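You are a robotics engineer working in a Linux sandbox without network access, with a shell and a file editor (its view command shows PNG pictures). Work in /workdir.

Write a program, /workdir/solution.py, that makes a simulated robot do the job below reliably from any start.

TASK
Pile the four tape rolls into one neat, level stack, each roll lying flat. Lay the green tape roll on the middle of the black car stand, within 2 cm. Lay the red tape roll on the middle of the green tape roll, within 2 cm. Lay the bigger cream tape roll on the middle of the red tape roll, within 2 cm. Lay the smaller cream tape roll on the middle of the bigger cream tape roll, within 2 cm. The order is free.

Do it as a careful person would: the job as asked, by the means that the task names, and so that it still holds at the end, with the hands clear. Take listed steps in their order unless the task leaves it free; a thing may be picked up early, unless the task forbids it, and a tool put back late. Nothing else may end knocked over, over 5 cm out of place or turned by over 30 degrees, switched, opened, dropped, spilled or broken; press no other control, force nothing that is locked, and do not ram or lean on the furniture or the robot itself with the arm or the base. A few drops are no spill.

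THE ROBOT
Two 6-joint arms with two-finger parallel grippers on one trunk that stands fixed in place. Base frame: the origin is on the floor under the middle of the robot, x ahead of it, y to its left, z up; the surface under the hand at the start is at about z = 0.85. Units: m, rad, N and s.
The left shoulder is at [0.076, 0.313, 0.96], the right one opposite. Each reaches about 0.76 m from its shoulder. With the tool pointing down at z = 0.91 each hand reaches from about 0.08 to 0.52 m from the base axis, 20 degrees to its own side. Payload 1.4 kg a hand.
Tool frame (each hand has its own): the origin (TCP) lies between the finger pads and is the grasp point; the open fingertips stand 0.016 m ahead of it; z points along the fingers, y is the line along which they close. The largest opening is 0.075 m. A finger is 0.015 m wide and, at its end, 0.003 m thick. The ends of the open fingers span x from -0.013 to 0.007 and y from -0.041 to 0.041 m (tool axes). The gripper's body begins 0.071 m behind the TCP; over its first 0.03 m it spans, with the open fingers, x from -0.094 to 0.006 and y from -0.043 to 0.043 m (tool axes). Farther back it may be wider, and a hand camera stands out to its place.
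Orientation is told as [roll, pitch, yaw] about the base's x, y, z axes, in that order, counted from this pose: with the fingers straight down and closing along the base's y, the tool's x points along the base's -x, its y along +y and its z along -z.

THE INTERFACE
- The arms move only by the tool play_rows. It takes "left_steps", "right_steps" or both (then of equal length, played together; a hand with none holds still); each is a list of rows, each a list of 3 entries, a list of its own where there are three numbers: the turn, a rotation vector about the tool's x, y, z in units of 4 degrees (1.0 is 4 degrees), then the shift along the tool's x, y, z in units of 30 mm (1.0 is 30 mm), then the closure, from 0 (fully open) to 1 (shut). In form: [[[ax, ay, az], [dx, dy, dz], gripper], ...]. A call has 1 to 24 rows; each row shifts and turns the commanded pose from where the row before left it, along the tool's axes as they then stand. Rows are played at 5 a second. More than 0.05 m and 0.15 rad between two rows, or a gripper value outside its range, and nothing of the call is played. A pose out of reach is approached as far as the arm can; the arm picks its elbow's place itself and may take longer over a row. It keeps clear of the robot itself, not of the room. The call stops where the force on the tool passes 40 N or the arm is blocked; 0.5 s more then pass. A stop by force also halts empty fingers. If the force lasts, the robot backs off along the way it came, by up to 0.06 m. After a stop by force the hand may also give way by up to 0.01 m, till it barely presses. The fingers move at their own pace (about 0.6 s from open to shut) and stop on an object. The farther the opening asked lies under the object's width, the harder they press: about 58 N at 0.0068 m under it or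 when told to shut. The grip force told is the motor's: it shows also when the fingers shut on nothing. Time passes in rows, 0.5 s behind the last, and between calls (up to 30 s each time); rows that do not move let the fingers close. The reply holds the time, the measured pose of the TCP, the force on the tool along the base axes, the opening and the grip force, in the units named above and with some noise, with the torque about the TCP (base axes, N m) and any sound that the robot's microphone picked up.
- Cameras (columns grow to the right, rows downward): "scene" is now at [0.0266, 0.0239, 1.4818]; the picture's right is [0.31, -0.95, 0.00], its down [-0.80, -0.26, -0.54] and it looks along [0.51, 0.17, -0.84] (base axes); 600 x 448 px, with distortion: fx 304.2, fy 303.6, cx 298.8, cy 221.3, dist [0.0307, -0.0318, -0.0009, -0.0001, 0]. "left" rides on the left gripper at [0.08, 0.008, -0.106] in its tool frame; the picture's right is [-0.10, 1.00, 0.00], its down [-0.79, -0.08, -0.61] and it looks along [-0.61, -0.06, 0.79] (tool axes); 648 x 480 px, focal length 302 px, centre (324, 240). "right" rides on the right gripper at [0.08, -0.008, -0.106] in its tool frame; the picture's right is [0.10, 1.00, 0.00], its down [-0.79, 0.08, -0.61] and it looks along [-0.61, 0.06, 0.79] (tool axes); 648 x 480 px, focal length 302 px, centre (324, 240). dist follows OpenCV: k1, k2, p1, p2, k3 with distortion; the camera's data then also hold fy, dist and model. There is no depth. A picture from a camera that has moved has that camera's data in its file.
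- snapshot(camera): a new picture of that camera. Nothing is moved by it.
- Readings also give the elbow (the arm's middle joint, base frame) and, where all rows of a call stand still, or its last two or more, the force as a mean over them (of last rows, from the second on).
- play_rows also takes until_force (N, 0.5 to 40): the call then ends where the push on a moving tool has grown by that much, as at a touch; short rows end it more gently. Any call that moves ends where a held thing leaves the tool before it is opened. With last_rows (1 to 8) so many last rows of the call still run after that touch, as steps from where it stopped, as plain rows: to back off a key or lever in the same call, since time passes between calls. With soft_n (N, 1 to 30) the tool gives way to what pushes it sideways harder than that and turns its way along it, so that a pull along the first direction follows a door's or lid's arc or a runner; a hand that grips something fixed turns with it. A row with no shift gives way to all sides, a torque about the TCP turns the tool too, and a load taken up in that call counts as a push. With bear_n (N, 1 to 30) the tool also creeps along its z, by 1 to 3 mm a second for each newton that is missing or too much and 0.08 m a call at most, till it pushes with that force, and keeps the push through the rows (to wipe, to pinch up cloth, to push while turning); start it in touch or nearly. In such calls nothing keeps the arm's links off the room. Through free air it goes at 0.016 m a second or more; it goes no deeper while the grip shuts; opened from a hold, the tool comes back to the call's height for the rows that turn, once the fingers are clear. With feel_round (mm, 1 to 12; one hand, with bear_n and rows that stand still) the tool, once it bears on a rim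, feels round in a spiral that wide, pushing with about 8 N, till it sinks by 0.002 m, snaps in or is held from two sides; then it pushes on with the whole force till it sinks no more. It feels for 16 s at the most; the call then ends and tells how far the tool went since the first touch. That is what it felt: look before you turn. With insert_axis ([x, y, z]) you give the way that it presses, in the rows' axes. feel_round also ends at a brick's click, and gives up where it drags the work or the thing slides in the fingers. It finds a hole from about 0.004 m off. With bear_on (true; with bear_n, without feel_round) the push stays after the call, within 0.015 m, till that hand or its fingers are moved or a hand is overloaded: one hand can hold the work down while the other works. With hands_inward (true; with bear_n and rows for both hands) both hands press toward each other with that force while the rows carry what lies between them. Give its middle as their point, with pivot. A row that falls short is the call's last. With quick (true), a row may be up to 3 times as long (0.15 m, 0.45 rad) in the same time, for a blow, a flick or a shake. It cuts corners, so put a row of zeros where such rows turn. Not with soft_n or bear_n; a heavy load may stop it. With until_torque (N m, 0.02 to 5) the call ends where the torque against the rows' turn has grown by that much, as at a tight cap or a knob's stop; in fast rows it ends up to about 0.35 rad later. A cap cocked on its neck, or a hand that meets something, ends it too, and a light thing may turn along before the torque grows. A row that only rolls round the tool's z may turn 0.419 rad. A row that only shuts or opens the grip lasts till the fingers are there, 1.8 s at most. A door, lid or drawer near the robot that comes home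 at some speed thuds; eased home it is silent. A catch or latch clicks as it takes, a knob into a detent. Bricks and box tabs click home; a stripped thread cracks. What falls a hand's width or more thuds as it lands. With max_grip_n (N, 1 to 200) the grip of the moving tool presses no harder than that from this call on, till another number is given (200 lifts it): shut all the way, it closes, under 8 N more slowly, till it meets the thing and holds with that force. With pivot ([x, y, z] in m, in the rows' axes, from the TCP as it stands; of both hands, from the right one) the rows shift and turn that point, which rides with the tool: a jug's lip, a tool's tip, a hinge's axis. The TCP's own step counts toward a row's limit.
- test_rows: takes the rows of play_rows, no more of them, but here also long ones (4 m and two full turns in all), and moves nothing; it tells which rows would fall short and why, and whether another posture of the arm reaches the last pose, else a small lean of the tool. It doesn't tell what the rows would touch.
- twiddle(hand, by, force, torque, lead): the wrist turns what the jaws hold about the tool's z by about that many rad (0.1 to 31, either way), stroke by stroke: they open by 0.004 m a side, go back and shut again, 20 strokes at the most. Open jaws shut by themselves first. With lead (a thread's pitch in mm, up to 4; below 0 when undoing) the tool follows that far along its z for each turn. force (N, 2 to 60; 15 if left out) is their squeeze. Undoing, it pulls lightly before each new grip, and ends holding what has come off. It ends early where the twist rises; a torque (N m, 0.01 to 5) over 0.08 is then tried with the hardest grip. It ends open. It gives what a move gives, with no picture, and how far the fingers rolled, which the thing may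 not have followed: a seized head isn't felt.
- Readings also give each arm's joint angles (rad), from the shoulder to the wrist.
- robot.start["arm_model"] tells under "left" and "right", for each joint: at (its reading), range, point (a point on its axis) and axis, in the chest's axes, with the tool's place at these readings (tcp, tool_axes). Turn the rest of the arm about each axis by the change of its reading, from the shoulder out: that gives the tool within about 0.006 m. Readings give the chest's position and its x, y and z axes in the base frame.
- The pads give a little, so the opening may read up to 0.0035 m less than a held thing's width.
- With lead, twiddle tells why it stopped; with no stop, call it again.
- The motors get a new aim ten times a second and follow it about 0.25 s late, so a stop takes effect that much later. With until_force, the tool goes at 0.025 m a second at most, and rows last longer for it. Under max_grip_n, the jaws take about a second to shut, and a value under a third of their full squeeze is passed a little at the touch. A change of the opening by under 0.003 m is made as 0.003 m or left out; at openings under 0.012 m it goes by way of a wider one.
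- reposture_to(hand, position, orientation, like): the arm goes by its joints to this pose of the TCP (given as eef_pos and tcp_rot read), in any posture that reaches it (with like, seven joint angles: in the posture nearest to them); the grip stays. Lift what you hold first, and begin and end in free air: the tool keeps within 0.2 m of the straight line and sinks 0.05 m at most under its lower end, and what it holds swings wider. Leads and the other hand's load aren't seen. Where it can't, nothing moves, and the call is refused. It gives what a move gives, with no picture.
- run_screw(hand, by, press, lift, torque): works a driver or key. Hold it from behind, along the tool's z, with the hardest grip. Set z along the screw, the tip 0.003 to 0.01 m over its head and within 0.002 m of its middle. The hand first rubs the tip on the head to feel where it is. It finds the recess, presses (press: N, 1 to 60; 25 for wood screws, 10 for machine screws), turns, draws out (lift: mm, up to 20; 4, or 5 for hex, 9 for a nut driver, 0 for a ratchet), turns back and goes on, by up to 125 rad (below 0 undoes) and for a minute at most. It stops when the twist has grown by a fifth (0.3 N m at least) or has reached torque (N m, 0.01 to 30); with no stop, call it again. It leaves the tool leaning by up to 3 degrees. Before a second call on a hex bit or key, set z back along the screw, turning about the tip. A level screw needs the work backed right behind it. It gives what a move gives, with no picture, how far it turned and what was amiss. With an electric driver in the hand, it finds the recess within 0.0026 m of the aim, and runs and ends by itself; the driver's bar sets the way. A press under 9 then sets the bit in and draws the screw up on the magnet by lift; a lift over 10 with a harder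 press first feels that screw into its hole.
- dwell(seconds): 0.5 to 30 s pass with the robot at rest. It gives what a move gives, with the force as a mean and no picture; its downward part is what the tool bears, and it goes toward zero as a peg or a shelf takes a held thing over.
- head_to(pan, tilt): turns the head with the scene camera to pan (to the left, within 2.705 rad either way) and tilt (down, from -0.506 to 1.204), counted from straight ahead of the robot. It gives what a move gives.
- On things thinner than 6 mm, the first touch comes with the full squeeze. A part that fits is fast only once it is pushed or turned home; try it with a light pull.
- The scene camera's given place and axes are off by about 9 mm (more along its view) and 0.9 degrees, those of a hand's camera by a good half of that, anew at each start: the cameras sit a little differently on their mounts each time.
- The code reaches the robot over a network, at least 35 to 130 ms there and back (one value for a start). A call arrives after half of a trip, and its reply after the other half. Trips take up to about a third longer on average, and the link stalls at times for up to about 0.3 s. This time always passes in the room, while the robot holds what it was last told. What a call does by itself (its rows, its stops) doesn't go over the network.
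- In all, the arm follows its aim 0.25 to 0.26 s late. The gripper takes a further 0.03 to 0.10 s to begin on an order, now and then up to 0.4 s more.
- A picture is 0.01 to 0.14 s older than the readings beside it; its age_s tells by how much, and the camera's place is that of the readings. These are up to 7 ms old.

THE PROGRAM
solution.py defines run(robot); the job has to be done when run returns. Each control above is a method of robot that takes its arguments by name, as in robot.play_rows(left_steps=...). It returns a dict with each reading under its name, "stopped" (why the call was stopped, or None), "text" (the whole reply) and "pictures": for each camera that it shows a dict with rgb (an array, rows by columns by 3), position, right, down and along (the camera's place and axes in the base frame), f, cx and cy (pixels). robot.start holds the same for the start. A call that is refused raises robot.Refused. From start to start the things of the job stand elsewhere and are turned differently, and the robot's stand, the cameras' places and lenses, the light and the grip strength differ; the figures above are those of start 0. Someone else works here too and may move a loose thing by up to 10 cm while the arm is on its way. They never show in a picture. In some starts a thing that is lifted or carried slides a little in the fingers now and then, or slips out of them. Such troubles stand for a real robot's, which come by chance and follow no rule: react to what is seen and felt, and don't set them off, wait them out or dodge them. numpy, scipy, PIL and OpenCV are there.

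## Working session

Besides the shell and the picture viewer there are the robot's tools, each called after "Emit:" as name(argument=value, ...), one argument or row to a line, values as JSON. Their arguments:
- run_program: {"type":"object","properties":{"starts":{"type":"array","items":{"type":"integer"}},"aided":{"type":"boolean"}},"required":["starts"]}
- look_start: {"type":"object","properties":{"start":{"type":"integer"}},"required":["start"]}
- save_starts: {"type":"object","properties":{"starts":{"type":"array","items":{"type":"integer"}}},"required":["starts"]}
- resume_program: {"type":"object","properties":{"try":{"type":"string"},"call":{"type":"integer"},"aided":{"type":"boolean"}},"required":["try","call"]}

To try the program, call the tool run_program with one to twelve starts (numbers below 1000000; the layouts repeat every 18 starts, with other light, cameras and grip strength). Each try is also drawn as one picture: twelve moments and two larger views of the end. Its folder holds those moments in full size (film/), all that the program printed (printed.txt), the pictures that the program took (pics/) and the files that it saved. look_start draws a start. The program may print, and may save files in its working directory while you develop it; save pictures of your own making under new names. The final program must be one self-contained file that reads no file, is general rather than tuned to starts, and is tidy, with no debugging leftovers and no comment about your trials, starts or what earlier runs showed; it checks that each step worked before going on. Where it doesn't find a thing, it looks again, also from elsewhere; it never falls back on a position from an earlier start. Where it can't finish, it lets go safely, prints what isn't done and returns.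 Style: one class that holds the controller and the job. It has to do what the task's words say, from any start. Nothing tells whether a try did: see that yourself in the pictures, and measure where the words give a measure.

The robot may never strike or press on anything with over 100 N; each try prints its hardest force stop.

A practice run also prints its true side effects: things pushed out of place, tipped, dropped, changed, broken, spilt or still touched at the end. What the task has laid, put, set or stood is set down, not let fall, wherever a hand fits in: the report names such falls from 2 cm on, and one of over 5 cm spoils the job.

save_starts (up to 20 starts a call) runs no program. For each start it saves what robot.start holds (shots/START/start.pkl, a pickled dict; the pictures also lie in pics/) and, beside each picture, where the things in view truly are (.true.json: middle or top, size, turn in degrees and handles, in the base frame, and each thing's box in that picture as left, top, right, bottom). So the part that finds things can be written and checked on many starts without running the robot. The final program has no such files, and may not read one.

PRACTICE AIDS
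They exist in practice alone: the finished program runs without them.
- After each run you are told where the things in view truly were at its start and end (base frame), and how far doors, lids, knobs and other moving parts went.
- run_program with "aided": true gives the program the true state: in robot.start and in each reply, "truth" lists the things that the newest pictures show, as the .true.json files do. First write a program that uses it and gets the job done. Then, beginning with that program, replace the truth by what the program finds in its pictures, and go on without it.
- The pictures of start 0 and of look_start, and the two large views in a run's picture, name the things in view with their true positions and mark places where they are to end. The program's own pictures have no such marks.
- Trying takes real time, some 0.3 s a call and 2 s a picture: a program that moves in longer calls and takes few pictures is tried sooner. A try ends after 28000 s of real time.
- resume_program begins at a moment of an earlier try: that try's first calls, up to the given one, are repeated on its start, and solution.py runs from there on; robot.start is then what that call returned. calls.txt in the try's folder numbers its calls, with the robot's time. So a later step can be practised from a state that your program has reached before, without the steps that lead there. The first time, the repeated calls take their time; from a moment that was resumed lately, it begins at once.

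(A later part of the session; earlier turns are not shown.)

Emit:
run_program(
  starts=[252,259,260,261,262,263,264,265,266,268,269,255],
)

```text
start 252: the program ran to its end; ended at 237 s after 152 calls; force stops 0; side effects: none; picture: runs/031_start252/film.png
truly, at the start (base frame, m): insulating tape middle [0.419, 0.176, 0.859], turned 130.0 degrees; car stand middle [0.474, -0.004, 0.876], turned 24.0 degrees; insulating tape middle [0.534, 0.21, 0.859], turned -52.0 degrees; masking tape roll middle [0.599, 0.036, 0.864], turned 51.0 degrees; lining tape roll middle [0.621, -0.097, 0.856], turned 148.0 degrees; front left wheel middle [0.737, -0.302, 0.88], turned to -0.0 degrees (shut 0.0, open 360.0); steering knuckle middle [0.742, -0.297, 0.881], turned to 0.0 degrees (shut 0.0, open 16.0); suspension arm middle [0.764, -0.278, 0.874], turned to -0.0 degrees (shut 0.0, open 7.0); servo lead middle [0.771, -0.363, 0.861], turned to -0.0 degrees (shut 0.0, open 50.0); suspension arm middle [0.805, -0.229, 0.874], turned to -0.0 degrees (shut 0.0, open 7.0); steering knuckle middle [0.818, -0.203, 0.881], turned to 0.0 degrees (shut 0.0, open 16.0); front right wheel middle [0.823, -0.198, 0.88], turned to 0.0 degrees (shut 0.0, open 360.0)
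truly, at the end (base frame, m): insulating tape middle [0.475, -0.003, 0.911], turned 113.0 degrees; car stand middle [0.474, -0.004, 0.876], turned 24.0 degrees; insulating tape middle [0.477, -0.006, 0.93], turned -77.0 degrees; masking tape roll middle [0.476, -0.005, 0.954], turned 53.0 degrees; lining tape roll middle [0.476, -0.007, 0.974], turned 164.0 degrees; spare wheel middle [0.615, 0.585, 0.863], turned -50.0 degrees; spare shock absorber middle [0.654, 0.488, 0.856], turned -78.0 degrees; spare wheel middle [0.6, 0.675, 0.863], turned -90.0 degrees
truly, parts that move: front left wheel turns from 0 (shut) to 360 (open) degrees: -0 at the start, -0 to -0 on the way, -0 at the end; steering knuckle turns from 0 (shut) to 16 (open) degrees: 0 at the start, 0 to 0 on the way, 0 at the end; suspension arm turns from 0 (shut) to 7 (open) degrees: -0 at the start, -0 to -0 on the way, -0 at the end; servo lead turns from 0 (shut) to 50 (open) degrees: -0 at the start, -0 to -0 on the way, -0 at the end; suspension arm turns from 0 (shut) to 7 (open) degrees: -0 at the start, -0 to -0 on the way, -0 at the end; steering knuckle turns from 0 (shut) to 16 (open) degrees: 0 at the start, 0 to 0 on the way, 0 at the end; front right wheel turns from 0 (shut) to 360 (open) degrees: 0 at the start, 0 to 0 on the way, 0 at the end; pickup wheel turns from 0 (shut) to 360 (open) degrees: -0 at the start, -0 to -0 on the way, -0 at the end
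The green roll lies on the car stand, 2 mm off its middle.
The red roll lies on the green roll, 2 mm off its middle.
The big cream roll lies on the red roll, 1 mm off its middle.
The small cream roll lies on the big cream roll, 2 mm off its middle.
The four rolls are stacked on the car stand.

start 259: the program ran to its end; ended at 297 s after 190 calls; force stops 0; side effects: none; picture: runs/031_start259/film.png
truly, at the start (base frame, m): insulating tape middle [0.444, 0.179, 0.859], turned -178.0 degrees; car stand middle [0.494, -0.036, 0.876], turned 83.0 degrees; insulating tape middle [0.586, 0.223, 0.859], turned -22.0 degrees; masking tape roll middle [0.681, 0.149, 0.864], turned 70.0 degrees; lining tape roll middle [0.646, -0.06, 0.856], turned -42.0 degrees; front left wheel middle [0.737, -0.302, 0.88], turned to -0.0 degrees (shut 0.0, open 360.0); steering knuckle middle [0.742, -0.297, 0.881], turned to 0.0 degrees (shut 0.0, open 16.0); suspension arm middle [0.764, -0.278, 0.874], turned to -0.0 degrees (shut 0.0, open 7.0); servo lead middle [0.771, -0.363, 0.861], turned to -0.0 degrees (shut 0.0, open 50.0); suspension arm middle [0.805, -0.229, 0.874], turned to -0.0 degrees (shut 0.0, open 7.0); steering knuckle middle [0.818, -0.203, 0.881], turned to 0.0 degrees (shut 0.0, open 16.0); front right wheel middle [0.823, -0.198, 0.88], turned to 0.0 degrees (shut 0.0, open 360.0)
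truly, at the end (base frame, m): insulating tape middle [0.49, -0.042, 0.911], turned 162.0 degrees; car stand middle [0.494, -0.036, 0.876], turned 83.0 degrees; insulating tape middle [0.493, -0.041, 0.93], turned -51.0 degrees; masking tape roll middle [0.493, -0.041, 0.954], turned 45.0 degrees; lining tape roll middle [0.493, -0.04, 0.974], turned -61.0 degrees; spare wheel middle [0.615, 0.585, 0.863], turned -50.0 degrees; spare shock absorber middle [0.654, 0.488, 0.856], turned -78.0 degrees; spare wheel middle [0.6, 0.675, 0.863], turned -90.0 degrees
truly, parts that move: front left wheel turns from 0 (shut) to 360 (open) degrees: -0 at the start, -0 to -0 on the way, -0 at the end; steering knuckle turns from 0 (shut) to 16 (open) degrees: 0 at the start, 0 to 0 on the way, 0 at the end; suspension arm turns from 0 (shut) to 7 (open) degrees: -0 at the start, -0 to -0 on the way, -0 at the end; servo lead turns from 0 (shut) to 50 (open) degrees: -0 at the start, -0 to -0 on the way, -0 at the end; suspension arm turns from 0 (shut) to 7 (open) degrees: -0 at the start, -0 to -0 on the way, -0 at the end; steering knuckle turns from 0 (shut) to 16 (open) degrees: 0 at the start, 0 to 0 on the way, 0 at the end; front right wheel turns from 0 (shut) to 360 (open) degrees: 0 at the start, 0 to 0 on the way, 0 at the end; pickup wheel turns from 0 (shut) to 360 (open) degrees: -0 at the start, -0 to -0 on the way, -0 at the end
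The green roll lies on the car stand, 1 mm off its middle.
The red roll lies on the green roll, 3 mm off its middle.
The big cream roll lies on the red roll, 1 mm off its middle.
Looking again: the small cream roll is not where it was.
The small cream roll lies on the big cream roll, 1 mm off its middle.
The four rolls are stacked on the car stand.

start 260: the program ran to its end; ended at 244 s after 152 calls; force stops 0; side effects: none; picture: runs/031_start260/film.png
truly, at the start (base frame, m): insulating tape middle [0.401, 0.208, 0.859], turned 129.0 degrees; car stand middle [0.341, -0.052, 0.876], turned 126.0 degrees; insulating tape middle [0.544, 0.236, 0.859], turned -10.0 degrees; masking tape roll middle [0.623, 0.169, 0.864], turned 44.0 degrees; lining tape roll middle [0.553, 0.078, 0.856], turned 81.0 degrees; front left wheel middle [0.687, -0.302, 0.88], turned to -0.0 degrees (shut 0.0, open 360.0); steering knuckle middle [0.692, -0.297, 0.881], turned to 0.0 degrees (shut 0.0, open 16.0); suspension arm middle [0.714, -0.278, 0.874], turned to -0.0 degrees (shut 0.0, open 7.0); front right wheel middle [0.773, -0.198, 0.88], turned to 0.0 degrees (shut 0.0, open 360.0); rally car chassis middle [0.803, -0.31, 0.911], turned -39.0 degrees; battery pack middle [0.823, -0.285, 0.871], turned 141.0 degrees; rally car shell middle [0.752, -0.493, 0.89], turned -27.0 degrees; pickup wheel middle [0.743, -0.044, 0.878], turned to -0.0 degrees (shut 0.0, open 360.0); M3 by 12 screw middle [0.655, 0.049, 0.852], turned -15.0 degrees; motor fan middle [0.828, -0.36, 0.895], turned to -0.0 degrees (shut 0.0, open 360.0); rear left wheel middle [0.826, -0.416, 0.88], turned to -0.0 degrees (shut 0.0, open 360.0)
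truly, at the end (base frame, m): insulating tape middle [0.342, -0.051, 0.911], turned 93.0 degrees; car stand middle [0.341, -0.052, 0.876], turned 126.0 degrees; insulating tape middle [0.342, -0.05, 0.93], turned -54.0 degrees; masking tape roll middle [0.338, -0.051, 0.954], turned 7.0 degrees; lining tape roll middle [0.335, -0.054, 0.974], turned 54.0 degrees; spare wheel middle [0.565, 0.585, 0.863], turned -50.0 degrees; spare shock absorber middle [0.604, 0.488, 0.856], turned -78.0 degrees; spare wheel middle [0.55, 0.675, 0.863], turned -90.0 degrees; M3 by 10 screw middle [0.563, -0.185, 0.852], turned 40.0 degrees; spare shock absorber middle [0.663, 0.441, 0.856], turned -23.0 degrees; spare wheel middle [0.645, 0.55, 0.863], turned 30.0 degrees; M3 by 8 screw middle [0.576, -0.168, 0.852], turned -70.0 degrees
truly, parts that move: front left wheel turns from 0 (shut) to 360 (open) degrees: -0 at the start, -0 to -0 on the way, -0 at the end; steering knuckle turns from 0 (shut) to 16 (open) degrees: 0 at the start, 0 to 0 on the way, 0 at the end; suspension arm turns from 0 (shut) to 7 (open) degrees: -0 at the start, -0 to -0 on the way, -0 at the end; front right wheel turns from 0 (shut) to 360 (open) degrees: 0 at the start, 0 to 0 on the way, 0 at the end; pickup wheel turns from 0 (shut) to 360 (open) degrees: -0 at the start, -0 to -0 on the way, -0 at the end; motor fan turns from 0 (shut) to 360 (open) degrees: -0 at the start, -0 to -0 on the way, -0 at the end; rear left wheel turns from 0 (shut) to 360 (open) degrees: -0 at the start, -0 to -0 on the way, -0 at the end; pickup wheel turns from 0 (shut) to 360 (open) degrees: -0 at the start, -0 to -0 on the way, -0 at the end
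The green roll lies on the car stand, 2 mm off its middle.
The red roll lies on the green roll, 2 mm off its middle.
The big cream roll lies on the red roll, 1 mm off its middle.
Looking again: the small cream roll does not lie flat on the big cream roll.
The small cream roll lies on the big cream roll, 3 mm off its middle.
The four rolls are stacked on the car stand.

start 261: the program ran to its end; ended at 231 s after 153 calls; force stops 0; side effects: none; picture: runs/031_start261/film.png
truly, at the start (base frame, m): insulating tape middle [0.33, 0.12, 0.859], turned -51.0 degrees; car stand middle [0.382, -0.134, 0.876], turned 100.0 degrees; insulating tape middle [0.517, 0.11, 0.859], turned 158.0 degrees; masking tape roll middle [0.659, -0.07, 0.864], turned -41.0 degrees; lining tape roll middle [0.594, -0.012, 0.856], turned 176.0 degrees; M3 by 10 screw middle [0.563, -0.235, 0.852], turned 40.0 degrees; M3 by 8 screw middle [0.576, -0.218, 0.852], turned -70.0 degrees; front left wheel middle [0.687, -0.352, 0.88], turned to -0.0 degrees (shut 0.0, open 360.0); steering knuckle middle [0.692, -0.347, 0.881], turned to 0.0 degrees (shut 0.0, open 16.0); suspension arm middle [0.714, -0.328, 0.874], turned to -0.0 degrees (shut 0.0, open 7.0); servo lead middle [0.721, -0.413, 0.861], turned to -0.0 degrees (shut 0.0, open 50.0); steering knuckle middle [0.768, -0.253, 0.881], turned to 0.0 degrees (shut 0.0, open 16.0); front right wheel middle [0.773, -0.248, 0.88], turned to 0.0 degrees (shut 0.0, open 360.0); M3 by 12 screw middle [0.655, -0.001, 0.852], turned -15.0 degrees; pickup wheel middle [0.743, -0.094, 0.878], turned to -0.0 degrees (shut 0.0, open 360.0); M3 by 8 screw middle [0.636, 0.028, 0.852], turned 70.0 degrees
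truly, at the end (base frame, m): insulating tape middle [0.38, -0.134, 0.911], turned -81.0 degrees; car stand middle [0.382, -0.134, 0.876], turned 100.0 degrees; insulating tape middle [0.379, -0.133, 0.93], turned 127.0 degrees; masking tape roll middle [0.379, -0.134, 0.954], turned -35.0 degrees; lining tape roll middle [0.38, -0.135, 0.974], turned 153.0 degrees; spare wheel middle [0.565, 0.535, 0.863], turned -50.0 degrees; spare shock absorber middle [0.604, 0.438, 0.856], turned -78.0 degrees; spare wheel middle [0.55, 0.625, 0.863], turned -90.0 degrees; M3 by 10 screw middle [0.563, -0.235, 0.852], turned 40.0 degrees; M3 by 8 screw middle [0.576, -0.218, 0.852], turned -70.0 degrees; spare wheel middle [0.645, 0.5, 0.863], turned 30.0 degrees; spare shock absorber middle [0.663, 0.391, 0.856], turned -23.0 degrees; spare wheel middle [0.638, 0.605, 0.863], turned -10.0 degrees; front left wheel middle [0.687, -0.352, 0.88], turned to -0.0 degrees (shut 0.0, open 360.0)
truly, parts that move: front left wheel turns from 0 (shut) to 360 (open) degrees: -0 at the start, -0 to -0 on the way, -0 at the end; steering knuckle turns from 0 (shut) to 16 (open) degrees: 0 at the start, 0 to 0 on the way, 0 at the end; suspension arm turns from 0 (shut) to 7 (open) degrees: -0 at the start, -0 to -0 on the way, -0 at the end; servo lead turns from 0 (shut) to 50 (open) degrees: -0 at the start, -0 to -0 on the way, -0 at the end; steering knuckle turns from 0 (shut) to 16 (open) degrees: 0 at the start, 0 to 0 on the way, 0 at the end; front right wheel turns from 0 (shut) to 360 (open) degrees: 0 at the start, 0 to 0 on the way, 0 at the end; pickup wheel turns from 0 (shut) to 360 (open) degrees: -0 at the start, -0 to -0 on the way, -0 at the end; pickup wheel turns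 from 0 (shut) to 360 (open) degrees: -0 at the start, -0 to -0 on the way, -0 at the end
The green roll lies on the car stand, 2 mm off its middle.
The red roll lies on the green roll, 2 mm off its middle.
The big cream roll lies on the red roll, 1 mm off its middle.
The small cream roll lies on the big cream roll, 0 mm off its middle.
The four rolls are stacked on the car stand.

start 262: the program ran to its end; ended at 220 s after 140 calls; force stops 0; side effects: none; picture: runs/031_start262/film.png
truly, at the start (base frame, m): insulating tape middle [0.372, 0.03, 0.859], turned -93.0 degrees; car stand middle [0.435, -0.178, 0.876], turned 71.0 degrees; insulating tape middle [0.576, 0.098, 0.859], turned -79.0 degrees; masking tape roll middle [0.598, -0.026, 0.864], turned 110.0 degrees; lining tape roll middle [0.649, -0.17, 0.856], turned -131.0 degrees; used cable tie middle [0.631, 0.314, 0.852], turned -70.0 degrees; used cable tie middle [0.661, 0.302, 0.852], turned -20.0 degrees; spare shock absorber middle [0.654, 0.388, 0.856], turned -78.0 degrees; spare wheel middle [0.615, 0.485, 0.863], turned -50.0 degrees; spare shock absorber middle [0.713, 0.341, 0.856], turned -23.0 degrees; spare wheel middle [0.695, 0.45, 0.863], turned 30.0 degrees; spare wheel middle [0.6, 0.575, 0.863], turned -90.0 degrees; spare wheel middle [0.688, 0.555, 0.863], turned -10.0 degrees; M3 by 8 screw middle [0.686, -0.022, 0.852], turned 70.0 degrees; pliers middle [0.777, 0.524, 0.858], turned -90.0 degrees
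truly, at the end (base frame, m): insulating tape middle [0.436, -0.179, 0.911], turned -121.0 degrees; car stand middle [0.435, -0.178, 0.876], turned 71.0 degrees; insulating tape middle [0.437, -0.179, 0.93], turned -109.0 degrees; masking tape roll middle [0.433, -0.18, 0.954], turned 113.0 degrees; lining tape roll middle [0.431, -0.182, 0.974], turned -151.0 degrees; spare wheel middle [0.615, 0.485, 0.863], turned -50.0 degrees; spare wheel middle [0.6, 0.575, 0.863], turned -90.0 degrees; M3 by 10 screw middle [0.613, -0.285, 0.852], turned 40.0 degrees; M3 by 8 screw middle [0.626, -0.268, 0.852], turned -70.0 degrees; spare shock absorber middle [0.654, 0.388, 0.856], turned -78.0 degrees
truly, parts that move: front left wheel turns from 0 (shut) to 360 (open) degrees: -0 at the start, -0 to -0 on the way, -0 at the end; suspension arm turns from 0 (shut) to 7 (open) degrees: -0 at the start, -0 to -0 on the way, -0 at the end; front right wheel turns from 0 (shut) to 360 (open) degrees: 0 at the start, 0 to 0 on the way, 0 at the end; pickup wheel turns from 0 (shut) to 360 (open) degrees: -0 at the start, -0 to -0 on the way, -0 at the end; steering knuckle turns from 0 (shut) to 16 (open) degrees: 0 at the start, 0 to 0 on the way, 0 at the end; pickup wheel turns from 0 (shut) to 360 (open) degrees: -0 at the start, -0 to -0 on the way, -0 at the end; pickup wheel turns from 0 (shut) to 360 (open) degrees: -0 at the start, -0 to -0 on the way, -0 at the end; suspension arm turns from 0 (shut) to 7 (open) degrees: -0 at the start, -0 to -0 on the way, -0 at the end
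The green roll lies on the car stand, 1 mm off its middle.
The red roll lies on the green roll, 1 mm off its middle.
The big cream roll lies on the red roll, 4 mm off its middle.
The small cream roll lies on the big cream roll, 2 mm off its middle.
The four rolls are stacked on the car stand.

start 263: the program ran to its end; ended at 312 s after 187 calls; force stops 0; side effects: none; picture: runs/031_start263/film.png
truly, at the start (base frame, m): insulating tape middle [0.385, 0.1, 0.859], turned 23.0 degrees; car stand middle [0.495, -0.162, 0.876], turned 168.0 degrees; insulating tape middle [0.568, 0.132, 0.859], turned -95.0 degrees; masking tape roll middle [0.6, -0.071, 0.864], turned 174.0 degrees; lining tape roll middle [0.618, -0.003, 0.856], turned -82.0 degrees; spare wheel middle [0.615, 0.485, 0.863], turned -50.0 degrees; spare wheel middle [0.6, 0.575, 0.863], turned -90.0 degrees; spare shock absorber middle [0.655, 0.387, 0.856], turned -78.0 degrees; used cable tie middle [0.631, 0.313, 0.852], turned -70.0 degrees
truly, at the end (base frame, m): insulating tape middle [0.494, -0.162, 0.911], turned -10.0 degrees; car stand middle [0.495, -0.162, 0.876], turned 168.0 degrees; insulating tape middle [0.493, -0.162, 0.93], turned -124.0 degrees; masking tape roll middle [0.493, -0.163, 0.954], turned -157.0 degrees; lining tape roll middle [0.49, -0.164, 0.974], turned -81.0 degrees; spare wheel middle [0.615, 0.485, 0.863], turned -50.0 degrees; spare wheel middle [0.6, 0.575, 0.863], turned -90.0 degrees; spare shock absorber middle [0.655, 0.387, 0.856], turned -78.0 degrees
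truly, parts that move: pickup wheel turns from 0 (shut) to 360 (open) degrees: -0 at the start, -0 to -0 on the way, -0 at the end; steering knuckle turns from 0 (shut) to 16 (open) degrees: 0 at the start, 0 to 0 on the way, 0 at the end; front left wheel turns from 0 (shut) to 360 (open) degrees: -0 at the start, -0 to -0 on the way, -0 at the end; front right wheel turns from 0 (shut) to 360 (open) degrees: 0 at the start, 0 to 0 on the way, 0 at the end; suspension arm turns from 0 (shut) to 7 (open) degrees: -0 at the start, -0 to -0 on the way, -0 at the end; pickup wheel turns from 0 (shut) to 360 (open) degrees: -0 at the start, -0 to -0 on the way, -0 at the end; pickup wheel turns from 0 (shut) to 360 (open) degrees: -0 at the start, -0 to -0 on the way, -0 at the end; suspension arm turns from 0 (shut) to 7 (open) degrees: -0 at the start, -0 to -0 on the way, -0 at the end
The green roll lies on the car stand, 1 mm off its middle.
The red roll lies on the green roll, 1 mm off its middle.
Looking again: the big cream roll is not where it was.
The big cream roll lies on the red roll, 1 mm off its middle.
The small cream roll lies on the big cream roll, 3 mm off its middle.
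The four rolls are stacked on the car stand.

start 264: the program ran to its end; ended at 242 s after 160 calls; force stops 0; side effects: none; picture: runs/031_start264/film.png
truly, at the start (base frame, m): insulating tape middle [0.438, 0.201, 0.859], turned -177.0 degrees; car stand middle [0.417, -0.097, 0.876], turned 156.0 degrees; insulating tape middle [0.544, 0.201, 0.859], turned 11.0 degrees; masking tape roll middle [0.582, 0.087, 0.864], turned -127.0 degrees; lining tape roll middle [0.621, -0.007, 0.856], turned -12.0 degrees; front left wheel middle [0.687, -0.302, 0.88], turned to -0.0 degrees (shut 0.0, open 360.0); suspension arm middle [0.714, -0.278, 0.874], turned to -0.0 degrees (shut 0.0, open 7.0); suspension arm middle [0.755, -0.229, 0.874], turned to -0.0 degrees (shut 0.0, open 7.0); spare wheel middle [0.565, 0.585, 0.863], turned -50.0 degrees; front right wheel middle [0.773, -0.198, 0.88], turned to 0.0 degrees (shut 0.0, open 360.0); rally car chassis middle [0.803, -0.31, 0.911], turned -39.0 degrees; spare wheel middle [0.55, 0.675, 0.863], turned -90.0 degrees; used cable tie middle [0.581, 0.414, 0.852], turned -70.0 degrees; spare shock absorber middle [0.604, 0.488, 0.856], turned -78.0 degrees; battery pack middle [0.823, -0.285, 0.871], turned 141.0 degrees; rally car shell middle [0.752, -0.493, 0.89], turned -27.0 degrees
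truly, at the end (base frame, m): insulating tape middle [0.418, -0.096, 0.911], turned 148.0 degrees; car stand middle [0.417, -0.097, 0.876], turned 156.0 degrees; insulating tape middle [0.418, -0.098, 0.93], turned -25.0 degrees; masking tape roll middle [0.416, -0.098, 0.954], turned -157.0 degrees; lining tape roll middle [0.416, -0.098, 0.974], turned -30.0 degrees; spare wheel middle [0.565, 0.585, 0.863], turned -50.0 degrees; spare shock absorber middle [0.604, 0.488, 0.856], turned -78.0 degrees; spare wheel middle [0.55, 0.675, 0.863], turned -90.0 degrees; spare wheel middle [0.645, 0.55, 0.863], turned 30.0 degrees; spare shock absorber middle [0.663, 0.441, 0.856], turned -23.0 degrees; M3 by 8 screw middle [0.576, -0.168, 0.852], turned -70.0 degrees
truly, parts that move: front left wheel turns from 0 (shut) to 360 (open) degrees: -0 at the start, -0 to -0 on the way, -0 at the end; suspension arm turns from 0 (shut) to 7 (open) degrees: -0 at the start, -0 to -0 on the way, -0 at the end; suspension arm turns from 0 (shut) to 7 (open) degrees: -0 at the start, -0 to -0 on the way, -0 at the end; front right wheel turns from 0 (shut) to 360 (open) degrees: 0 at the start, 0 to 0 on the way, 0 at the end; pickup wheel turns from 0 (shut) to 360 (open) degrees: -0 at the start, -0 to -0 on the way, -0 at the end; pickup wheel turns from 0 (shut) to 360 (open) degrees: -0 at the start, -0 to -0 on the way, -0 at the end; pickup wheel turns from 0 (shut) to 360 (open) degrees: -0 at the start, -0 to -0 on the way, -0 at the end; servo lead turns from 0 (shut) to 50 (open) degrees: -0 at the start, -0 to -0 on the way, -0 at the end
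Looking again: the green roll is not where it was.
The green roll lies on the car stand, 6 mm off its middle.
The red roll lies on the green roll, 1 mm off its middle.
The big cream roll lies on the red roll, 2 mm off its middle.
The small cream roll lies on the big cream roll, 0 mm off its middle.
The four rolls are stacked on the car stand.

start 265: the program ran to its end; ended at 227 s after 157 calls; force stops 0; side effects: none; picture: runs/031_start265/film.png
truly, at the start (base frame, m): insulating tape middle [0.391, 0.133, 0.859], turned 91.0 degrees; car stand middle [0.334, -0.048, 0.876], turned -113.0 degrees; insulating tape middle [0.483, 0.162, 0.859], turned -143.0 degrees; masking tape roll middle [0.667, 0.127, 0.864], turned -176.0 degrees; lining tape roll middle [0.574, -0.113, 0.856], turned 66.0 degrees; M3 by 10 screw middle [0.563, -0.235, 0.852], turned 40.0 degrees; front left wheel middle [0.687, -0.352, 0.88], turned to -0.0 degrees (shut 0.0, open 360.0); suspension arm middle [0.714, -0.328, 0.874], turned to -0.0 degrees (shut 0.0, open 7.0); spare wheel middle [0.565, 0.535, 0.863], turned -50.0 degrees; steering knuckle middle [0.768, -0.253, 0.881], turned to 0.0 degrees (shut 0.0, open 16.0); front right wheel middle [0.773, -0.248, 0.88], turned to 0.0 degrees (shut 0.0, open 360.0); spare wheel middle [0.55, 0.625, 0.863], turned -90.0 degrees; M3 by 12 screw middle [0.655, -0.001, 0.852], turned -15.0 degrees; used cable tie middle [0.581, 0.364, 0.852], turned -70.0 degrees; pickup wheel middle [0.743, -0.094, 0.878], turned to -0.0 degrees (shut 0.0, open 360.0); spare shock absorber middle [0.604, 0.438, 0.856], turned -78.0 degrees
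truly, at the end (base frame, m): insulating tape middle [0.335, -0.047, 0.911], turned 67.0 degrees; car stand middle [0.334, -0.048, 0.876], turned -113.0 degrees; insulating tape middle [0.336, -0.047, 0.93], turned -177.0 degrees; masking tape roll middle [0.334, -0.043, 0.954], turned 147.0 degrees; lining tape roll middle [0.337, -0.042, 0.974], turned 83.0 degrees; spare wheel middle [0.565, 0.535, 0.863], turned -50.0 degrees; spare shock absorber middle [0.604, 0.438, 0.856], turned -78.0 degrees; spare wheel middle [0.55, 0.625, 0.863], turned -90.0 degrees; spare wheel middle [0.645, 0.5, 0.863], turned 30.0 degrees; spare shock absorber middle [0.663, 0.391, 0.856], turned -23.0 degrees; spare wheel middle [0.638, 0.605, 0.863], turned -10.0 degrees; front left wheel middle [0.687, -0.352, 0.88], turned to -0.0 degrees (shut 0.0, open 360.0)
truly, parts that move: front left wheel turns from 0 (shut) to 360 (open) degrees: -0 at the start, -0 to -0 on the way, -0 at the end; suspension arm turns from 0 (shut) to 7 (open) degrees: -0 at the start, -0 to -0 on the way, -0 at the end; steering knuckle turns from 0 (shut) to 16 (open) degrees: 0 at the start, 0 to 0 on the way, 0 at the end; front right wheel turns from 0 (shut) to 360 (open) degrees: 0 at the start, 0 to 0 on the way, 0 at the end; pickup wheel turns from 0 (shut) to 360 (open) degrees: -0 at the start, -0 to -0 on the way, -0 at the end; pickup wheel turns from 0 (shut) to 360 (open) degrees: -0 at the start, -0 to -0 on the way, -0 at the end; pickup wheel turns from 0 (shut) to 360 (open) degrees: -0 at the start, -0 to -0 on the way, -0 at the end; pickup wheel turns from 0 (shut) to 360 (open) degrees: -0 at the start, -0 to -0 on the way, -0 at the end
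The green roll lies on the car stand, 1 mm off its middle.
The red roll lies on the green roll, 1 mm off its middle.
The big cream roll lies on the red roll, 4 mm off its middle.
The small cream roll lies on the big cream roll, 4 mm off its middle.
The four rolls are stacked on the car stand.

start 266: the program ran to its end; ended at 305 s after 196 calls; force stops 0; side effects: none; picture: runs/031_start266/film.png
truly, at the start (base frame, m): insulating tape middle [0.476, 0.16, 0.859], turned 9.0 degrees; car stand middle [0.479, -0.048, 0.876], turned 93.0 degrees; insulating tape middle [0.59, 0.207, 0.859], turned -16.0 degrees; masking tape roll middle [0.669, 0.219, 0.864], turned 148.0 degrees; lining tape roll middle [0.709, -0.086, 0.856], turned -17.0 degrees; front left wheel middle [0.737, -0.302, 0.88], turned to -0.0 degrees (shut 0.0, open 360.0); suspension arm middle [0.764, -0.278, 0.874], turned to -0.0 degrees (shut 0.0, open 7.0); spare wheel middle [0.615, 0.585, 0.863], turned -50.0 degrees; front right wheel middle [0.823, -0.198, 0.88], turned to 0.0 degrees (shut 0.0, open 360.0); used cable tie middle [0.631, 0.414, 0.852], turned -70.0 degrees; spare wheel middle [0.6, 0.675, 0.863], turned -90.0 degrees
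truly, at the end (base frame, m): insulating tape middle [0.48, -0.048, 0.911], turned -3.0 degrees; car stand middle [0.479, -0.048, 0.876], turned 94.0 degrees; insulating tape middle [0.481, -0.049, 0.93], turned -46.0 degrees; masking tape roll middle [0.482, -0.051, 0.954], turned 108.0 degrees; lining tape roll middle [0.484, -0.05, 0.974], turned -7.0 degrees; spare wheel middle [0.615, 0.585, 0.863], turned -50.0 degrees; spare shock absorber middle [0.654, 0.488, 0.856], turned -78.0 degrees; spare wheel middle [0.6, 0.675, 0.863], turned -90.0 degrees
truly, parts that move: front left wheel turns from 0 (shut) to 360 (open) degrees: -0 at the start, -0 to -0 on the way, -0 at the end; suspension arm turns from 0 (shut) to 7 (open) degrees: -0 at the start, -0 to -0 on the way, -0 at the end; front right wheel turns from 0 (shut) to 360 (open) degrees: 0 at the start, 0 to 0 on the way, 0 at the end; pickup wheel turns from 0 (shut) to 360 (open) degrees: -0 at the start, -0 to -0 on the way, -0 at the end; pickup wheel turns from 0 (shut) to 360 (open) degrees: -0 at the start, -0 to -0 on the way, -0 at the end; pickup wheel turns from 0 (shut) to 360 (open) degrees: -0 at the start, -0 to -0 on the way, -0 at the end; pickup wheel turns from 0 (shut) to 360 (open) degrees: -0 at the start, -0 to -0 on the way, -0 at the end; steering knuckle turns from 0 (shut) to 16 (open) degrees: 0 at the start, 0 to 0 on the way, 0 at the end
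Looking again: the green roll is not where it was.
The green roll lies on the car stand, 1 mm off its middle.
The red roll lies on the green roll, 1 mm off its middle.
The big cream roll lies on the red roll, 1 mm off its middle.
The small cream roll lies on the big cream roll, 1 mm off its middle.
The four rolls are stacked on the car stand.

start 268: the program ran to its end; ended at 208 s after 124 calls; force stops 0; side effects: none; picture: runs/031_start268/film.png
truly, at the start (base frame, m): insulating tape middle [0.407, 0.128, 0.859], turned -64.0 degrees; car stand middle [0.368, -0.057, 0.876], turned 163.0 degrees; insulating tape middle [0.534, 0.178, 0.859], turned -1.0 degrees; masking tape roll middle [0.556, 0.042, 0.864], turned -83.0 degrees; lining tape roll middle [0.657, -0.161, 0.856], turned 58.0 degrees; M3 by 10 screw middle [0.563, -0.235, 0.852], turned 40.0 degrees; front left wheel middle [0.687, -0.352, 0.88], turned to -0.0 degrees (shut 0.0, open 360.0); steering knuckle middle [0.692, -0.347, 0.881], turned to 0.0 degrees (shut 0.0, open 16.0); suspension arm middle [0.714, -0.328, 0.874], turned to -0.0 degrees (shut 0.0, open 7.0); servo lead middle [0.721, -0.413, 0.861], turned to -0.0 degrees (shut 0.0, open 50.0); servo lead middle [0.735, -0.405, 0.888], turned to 0.0 degrees (shut 0.0, open 50.0); suspension arm middle [0.755, -0.279, 0.874], turned to -0.0 degrees (shut 0.0, open 7.0); steering knuckle middle [0.768, -0.253, 0.881], turned to 0.0 degrees (shut 0.0, open 16.0); front right wheel middle [0.773, -0.248, 0.88], turned to 0.0 degrees (shut 0.0, open 360.0); M3 by 12 screw middle [0.655, -0.001, 0.852], turned -15.0 degrees; pickup wheel middle [0.743, -0.094, 0.878], turned to -0.0 degrees (shut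 0.0, open 360.0)
truly, at the end (base frame, m): insulating tape middle [0.369, -0.058, 0.911], turned -88.0 degrees; car stand middle [0.368, -0.057, 0.876], turned 163.0 degrees; insulating tape middle [0.369, -0.058, 0.93], turned -36.0 degrees; masking tape roll middle [0.368, -0.057, 0.954], turned -104.0 degrees; lining tape roll middle [0.367, -0.056, 0.974], turned 81.0 degrees; spare wheel middle [0.565, 0.535, 0.863], turned -50.0 degrees; spare shock absorber middle [0.604, 0.438, 0.856], turned -78.0 degrees; spare wheel middle [0.55, 0.625, 0.863], turned -90.0 degrees; spare wheel middle [0.645, 0.5, 0.863], turned 30.0 degrees; spare shock absorber middle [0.663, 0.391, 0.856], turned -23.0 degrees; spare wheel middle [0.638, 0.605, 0.863], turned -10.0 degrees; front left wheel middle [0.687, -0.352, 0.88], turned to -0.0 degrees (shut 0.0, open 360.0); steering knuckle middle [0.692, -0.347, 0.881], turned to 0.0 degrees (shut 0.0, open 16.0)
truly, parts that move: front left wheel turns from 0 (shut) to 360 (open) degrees: -0 at the start, -0 to -0 on the way, -0 at the end; steering knuckle turns from 0 (shut) to 16 (open) degrees: 0 at the start, 0 to 0 on the way, 0 at the end; suspension arm turns from 0 (shut) to 7 (open) degrees: -0 at the start, -0 to -0 on the way, -0 at the end; servo lead turns from 0 (shut) to 50 (open) degrees: -0 at the start, -0 to -0 on the way, -0 at the end; servo lead turns from 0 (shut) to 50 (open) degrees: 0 at the start, 0 to 0 on the way, 0 at the end; suspension arm turns from 0 (shut) to 7 (open) degrees: -0 at the start, -0 to -0 on the way, -0 at the end; steering knuckle turns from 0 (shut) to 16 (open) degrees: 0 at the start, 0 to 0 on the way, 0 at the end; front right wheel turns from 0 (shut) to 360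 (open) degrees: 0 at the start, 0 to 0 on the way, 0 at the end
The green roll lies on the car stand, 1 mm off its middle.
The red roll lies on the green roll, 1 mm off its middle.
The big cream roll lies on the red roll, 2 mm off its middle.
The small cream roll lies on the big cream roll, 1 mm off its middle.
The four rolls are stacked on the car stand.

start 269: the program ran to its end; ended at 251 s after 163 calls; force stops 0; side effects: none; picture: runs/031_start269/film.png
truly, at the start (base frame, m): insulating tape middle [0.417, 0.208, 0.859], turned -127.0 degrees; car stand middle [0.434, 0.021, 0.876], turned 162.0 degrees; insulating tape middle [0.573, 0.176, 0.859], turned -96.0 degrees; masking tape roll middle [0.686, 0.15, 0.864], turned -158.0 degrees; lining tape roll middle [0.678, -0.047, 0.856], turned -128.0 degrees; front left wheel middle [0.787, -0.302, 0.88], turned to -0.0 degrees (shut 0.0, open 360.0); steering knuckle middle [0.792, -0.297, 0.881], turned to 0.0 degrees (shut 0.0, open 16.0); suspension arm middle [0.814, -0.278, 0.874], turned to -0.0 degrees (shut 0.0, open 7.0); servo lead middle [0.821, -0.363, 0.861], turned to -0.0 degrees (shut 0.0, open 50.0)
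truly, at the end (base frame, m): insulating tape middle [0.433, 0.022, 0.911], turned -144.0 degrees; car stand middle [0.434, 0.021, 0.876], turned 162.0 degrees; insulating tape middle [0.432, 0.023, 0.93], turned -130.0 degrees; masking tape roll middle [0.43, 0.025, 0.954], turned 178.0 degrees; lining tape roll middle [0.432, 0.029, 0.974], turned -109.0 degrees
truly, parts that move: front left wheel turns from 0 (shut) to 360 (open) degrees: -0 at the start, -0 to -0 on the way, -0 at the end; steering knuckle turns from 0 (shut) to 16 (open) degrees: 0 at the start, 0 to 0 on the way, 0 at the end; suspension arm turns from 0 (shut) to 7 (open) degrees: -0 at the start, -0 to -0 on the way, -0 at the end; servo lead turns from 0 (shut) to 50 (open) degrees: -0 at the start, -0 to -0 on the way, -0 at the end; pickup wheel turns from 0 (shut) to 360 (open) degrees: -0 at the start, -0 to -0 on the way, -0 at the end; pickup wheel turns from 0 (shut) to 360 (open) degrees: -0 at the start, -0 to -0 on the way, -0 at the end; pickup wheel turns from 0 (shut) to 360 (open) degrees: -0 at the start, -0 to -0 on the way, -0 at the end; front right wheel turns from 0 (shut) to 360 (open) degrees: 0 at the start, 0 to 0 on the way, 0 at the end
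The green roll lies on the car stand, 3 mm off its middle.
Looking again: the red roll is not where it was.
The red roll lies on the green roll, 2 mm off its middle.
The big cream roll lies on the red roll, 2 mm off its middle.
The small cream roll lies on the big cream roll, 4 mm off its middle.
The four rolls are stacked on the car stand.

start 255: the program ran to its end; ended at 244 s after 175 calls; force stops 0; side effects: none; picture: runs/031_start255/film.png
truly, at the start (base frame, m): insulating tape middle [0.452, 0.253, 0.859], turned 152.0 degrees; car stand middle [0.37, 0.056, 0.876], turned 130.0 degrees; insulating tape middle [0.543, 0.217, 0.859], turned 86.0 degrees; masking tape roll middle [0.568, 0.026, 0.864], turned 176.0 degrees; lining tape roll middle [0.625, -0.006, 0.856], turned -92.0 degrees; front left wheel middle [0.687, -0.302, 0.88], turned to -0.0 degrees (shut 0.0, open 360.0); suspension arm middle [0.714, -0.278, 0.874], turned to -0.0 degrees (shut 0.0, open 7.0); servo lead middle [0.721, -0.363, 0.861], turned to -0.0 degrees (shut 0.0, open 50.0); steering knuckle middle [0.768, -0.203, 0.881], turned to 0.0 degrees (shut 0.0, open 16.0); front right wheel middle [0.773, -0.198, 0.88], turned to 0.0 degrees (shut 0.0, open 360.0); rally car chassis middle [0.803, -0.31, 0.911], turned -39.0 degrees; spare wheel middle [0.565, 0.585, 0.863], turned -50.0 degrees; spare wheel middle [0.55, 0.675, 0.863], turned -90.0 degrees; battery pack middle [0.823, -0.285, 0.871], turned 141.0 degrees; rally car shell middle [0.752, -0.493, 0.89], turned -27.0 degrees; pickup wheel middle [0.743, -0.044, 0.878], turned to -0.0 degrees (shut 0.0, open 360.0)
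truly, at the end (base frame, m): insulating tape middle [0.37, 0.057, 0.911], turned 131.0 degrees; car stand middle [0.37, 0.056, 0.876], turned 130.0 degrees; insulating tape middle [0.37, 0.057, 0.93], turned 57.0 degrees; masking tape roll middle [0.369, 0.058, 0.954], turned 179.0 degrees; lining tape roll middle [0.369, 0.059, 0.974], turned -70.0 degrees; spare wheel middle [0.565, 0.585, 0.863], turned -50.0 degrees; spare shock absorber middle [0.604, 0.488, 0.856], turned -78.0 degrees; spare wheel middle [0.55, 0.675, 0.863], turned -90.0 degrees; M3 by 10 screw middle [0.563, -0.185, 0.852], turned 40.0 degrees; spare wheel middle [0.645, 0.55, 0.863], turned 30.0 degrees; spare shock absorber middle [0.663, 0.441, 0.856], turned -23.0 degrees; M3 by 8 screw middle [0.576, -0.168, 0.852], turned -70.0 degrees
truly, parts that move: front left wheel turns from 0 (shut) to 360 (open) degrees: -0 at the start, -0 to -0 on the way, -0 at the end; suspension arm turns from 0 (shut) to 7 (open) degrees: -0 at the start, -0 to -0 on the way, -0 at the end; servo lead turns from 0 (shut) to 50 (open) degrees: -0 at the start, -0 to -0 on the way, -0 at the end; steering knuckle turns from 0 (shut) to 16 (open) degrees: 0 at the start, 0 to 0 on the way, 0 at the end; front right wheel turns from 0 (shut) to 360 (open) degrees: 0 at the start, 0 to 0 on the way, 0 at the end; pickup wheel turns from 0 (shut) to 360 (open) degrees: -0 at the start, -0 to -0 on the way, -0 at the end; pickup wheel turns from 0 (shut) to 360 (open) degrees: -0 at the start, -0 to -0 on the way, -0 at the end; pickup wheel turns from 0 (shut) to 360 (open) degrees: -0 at the start, -0 to -0 on the way, -0 at the end
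Looking again: the green roll is not where it was.
The green roll lies on the car stand, 2 mm off its middle.
The red roll lies on the green roll, 1 mm off its middle.
The big cream roll lies on the red roll, 1 mm off its middle.
The small cream roll lies on the big cream roll, 1 mm off its middle.
The four rolls are stacked on the car stand.
```

```bash
cd /workdir && ls runs/031_start260 runs/031_start260/pics | head -120; cat runs/031_start260/printed.txt; tail -60 runs/031_start260/calls.txt | cut -c1-220; cat dev/raw2.py
```

```text
runs/031_start260:
calls.txt
film
film.png
pics
printed.txt
solution.py

runs/031_start260/pics:
000_left.json
000_left.png
000_right.json
000_right.png
000_scene.json
000_scene.png
007_scene.json
007_scene.png
011_left.json
011_left.png
016_left.json
016_left.png
019_left.json
019_left.png
023_left.json
023_left.png
026_left.json
026_left.png
030_left.json
030_left.png
033_left.json
033_left.png
039_left.json
039_left.png
043_scene.json
043_scene.png
047_left.json
047_left.png
053_left.json
053_left.png
058_left.json
058_left.png
062_left.json
062_left.png
066_left.json
066_left.png
070_left.json
070_left.png
072_left.json
072_left.png
078_left.json
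078_left.png
083_scene.json
083_scene.png
087_left.json
087_left.png
093_left.json
093_left.png
096_left.json
096_left.png
100_left.json
100_left.png
104_left.json
104_left.png
107_left.json
107_left.png
110_left.json
110_left.png
115_left.json
115_left.png
119_scene.json
119_scene.png
123_left.json
123_left.png
128_left.json
128_left.png
131_left.json
131_left.png
134_left.json
134_left.png
138_left.json
138_left.png
141_left.json
141_left.png
144_left.json
144_left.png
149_left.json
149_left.png
152_scene.json
152_scene.png
155_right.json
155_right.png
160_right.json
160_right.png
162_right.json
162_right.png
165_right.json
165_right.png
167_right.json
167_right.png
170_right.json
170_right.png
172_right.json
172_right.png
177_right.json
177_right.png
181_scene.json
181_scene.png
The green roll lies on the car stand, 2 mm off its middle.
The red roll lies on the green roll, 2 mm off its middle.
The big cream roll lies on the red roll, 1 mm off its middle.
Looking again: the small cream roll does not lie flat on the big cream roll.
The small cream roll lies on the big cream roll, 3 mm off its middle.
The four rolls are stacked on the car stand.
93 151.8 s play_rows
94 151.9 s snapshot
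95 153.3 s play_rows
96 157.5 s play_rows
97 157.7 s snapshot
98 162.5 s play_rows
99 166.3 s play_rows
100 166.4 s snapshot
101 170.4 s play_rows
102 172.2 s play_rows
103 173.4 s play_rows
104 174.6 s play_rows
105 174.8 s snapshot
106 176.4 s play_rows
107 176.5 s snapshot
108 179.4 s play_rows
109 181.4 s play_rows
110 181.5 s snapshot
111 187.0 s play_rows
112 188.6 s play_rows
113 188.7 s snapshot
114 190.5 s play_rows
115 191.7 s play_rows
116 191.8 s snapshot
117 193.3 s play_rows
118 194.5 s play_rows
119 194.6 s snapshot
120 195.9 s play_rows
121 198.4 s play_rows
122 200.2 s play_rows
123 200.3 s snapshot
124 201.9 s play_rows
125 206.4 s play_rows
126 206.5 s snapshot
127 211.3 s play_rows
128 215.1 s play_rows
129 215.2 s snapshot
130 218.2 s play_rows
131 220.0 s play_rows
132 221.0 s play_rows
133 221.1 s snapshot
134 223.1 s play_rows
135 223.2 s snapshot
136 226.1 s play_rows
137 227.7 s play_rows
138 227.8 s snapshot
139 229.3 s play_rows
140 229.4 s snapshot
141 231.4 s play_rows
142 231.6 s snapshot
143 233.1 s play_rows
144 233.2 s snapshot
145 234.7 s play_rows
146 235.7 s play_rows
147 237.3 s play_rows
148 238.7 s play_rows
149 238.8 s snapshot
150 240.2 s play_rows
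151 244.0 s play_rows
152 244.1 s snapshot
import sys,cv2,glob,numpy as np
ims=[]
for a in sys.argv[2:]:
    s,k=a.split(':'); im=cv2.imread(glob.glob(f'runs/{sys.argv[1]}_start{s}/pics/{int(k):03d}_*.png')[0])
    c=cv2.resize(im,(388,288),interpolation=cv2.INTER_AREA);cv2.putText(c,a,(5,22),0,.7,(0,255,255),2);ims.append(c)
while len(ims)%4 and len(ims)>4: ims.append(ims[0]*0)
cv2.imwrite('/tmp/h.png',np.vstack([np.hstack(ims[i:i+4]) for i in range(0,len(ims),4)]))
```

View /workdir/runs/031_start260/film.png

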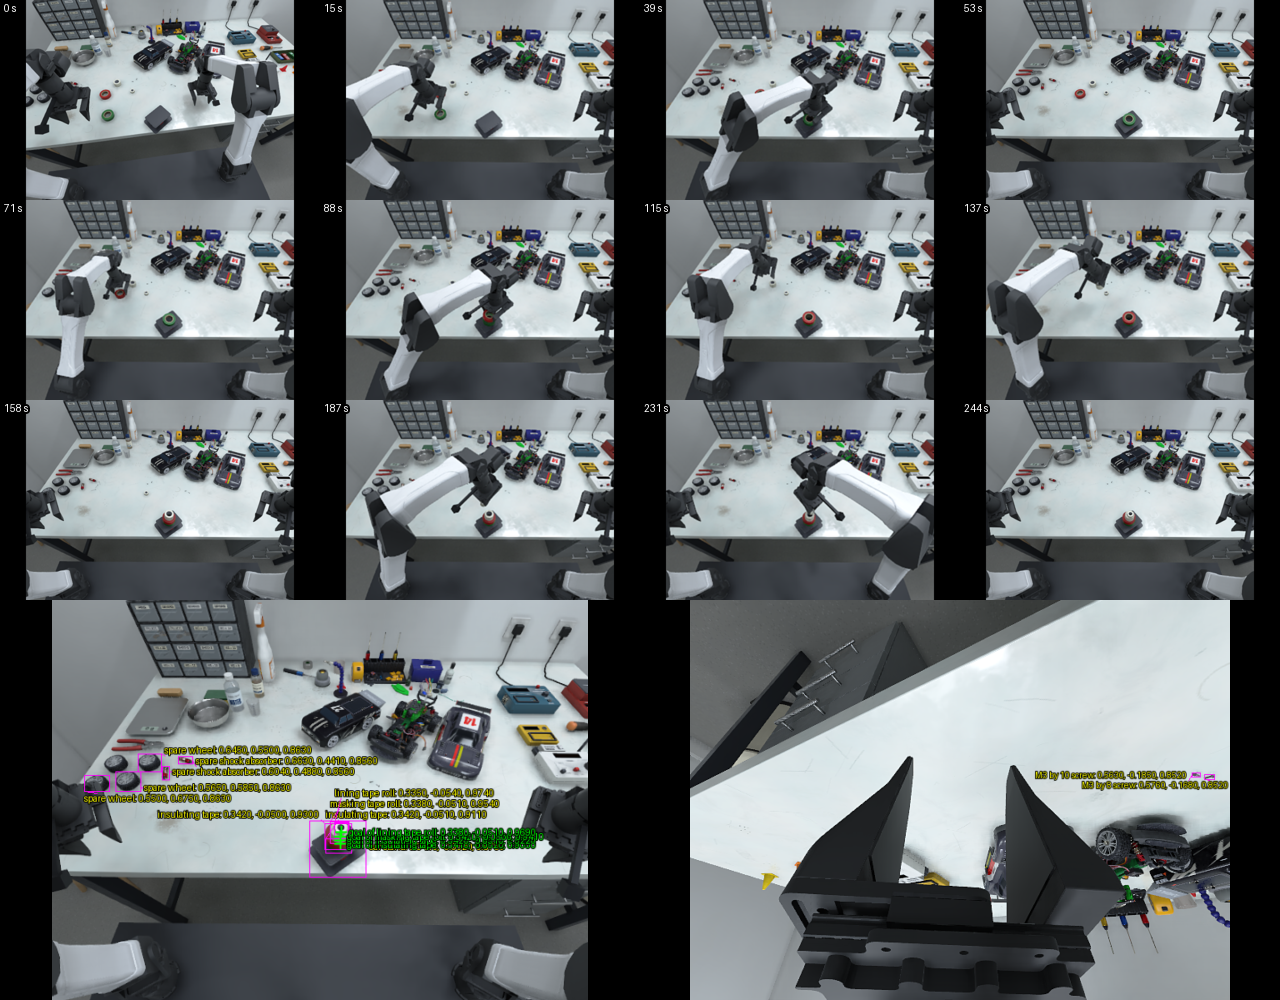

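```bash
cd /workdir && python dev/raw2.py 031 260:138 260:141 260:144 260:149 260:155 260:160 260:162 260:165 260:167 260:170 260:172 260:177
```

```text
(no output)
```

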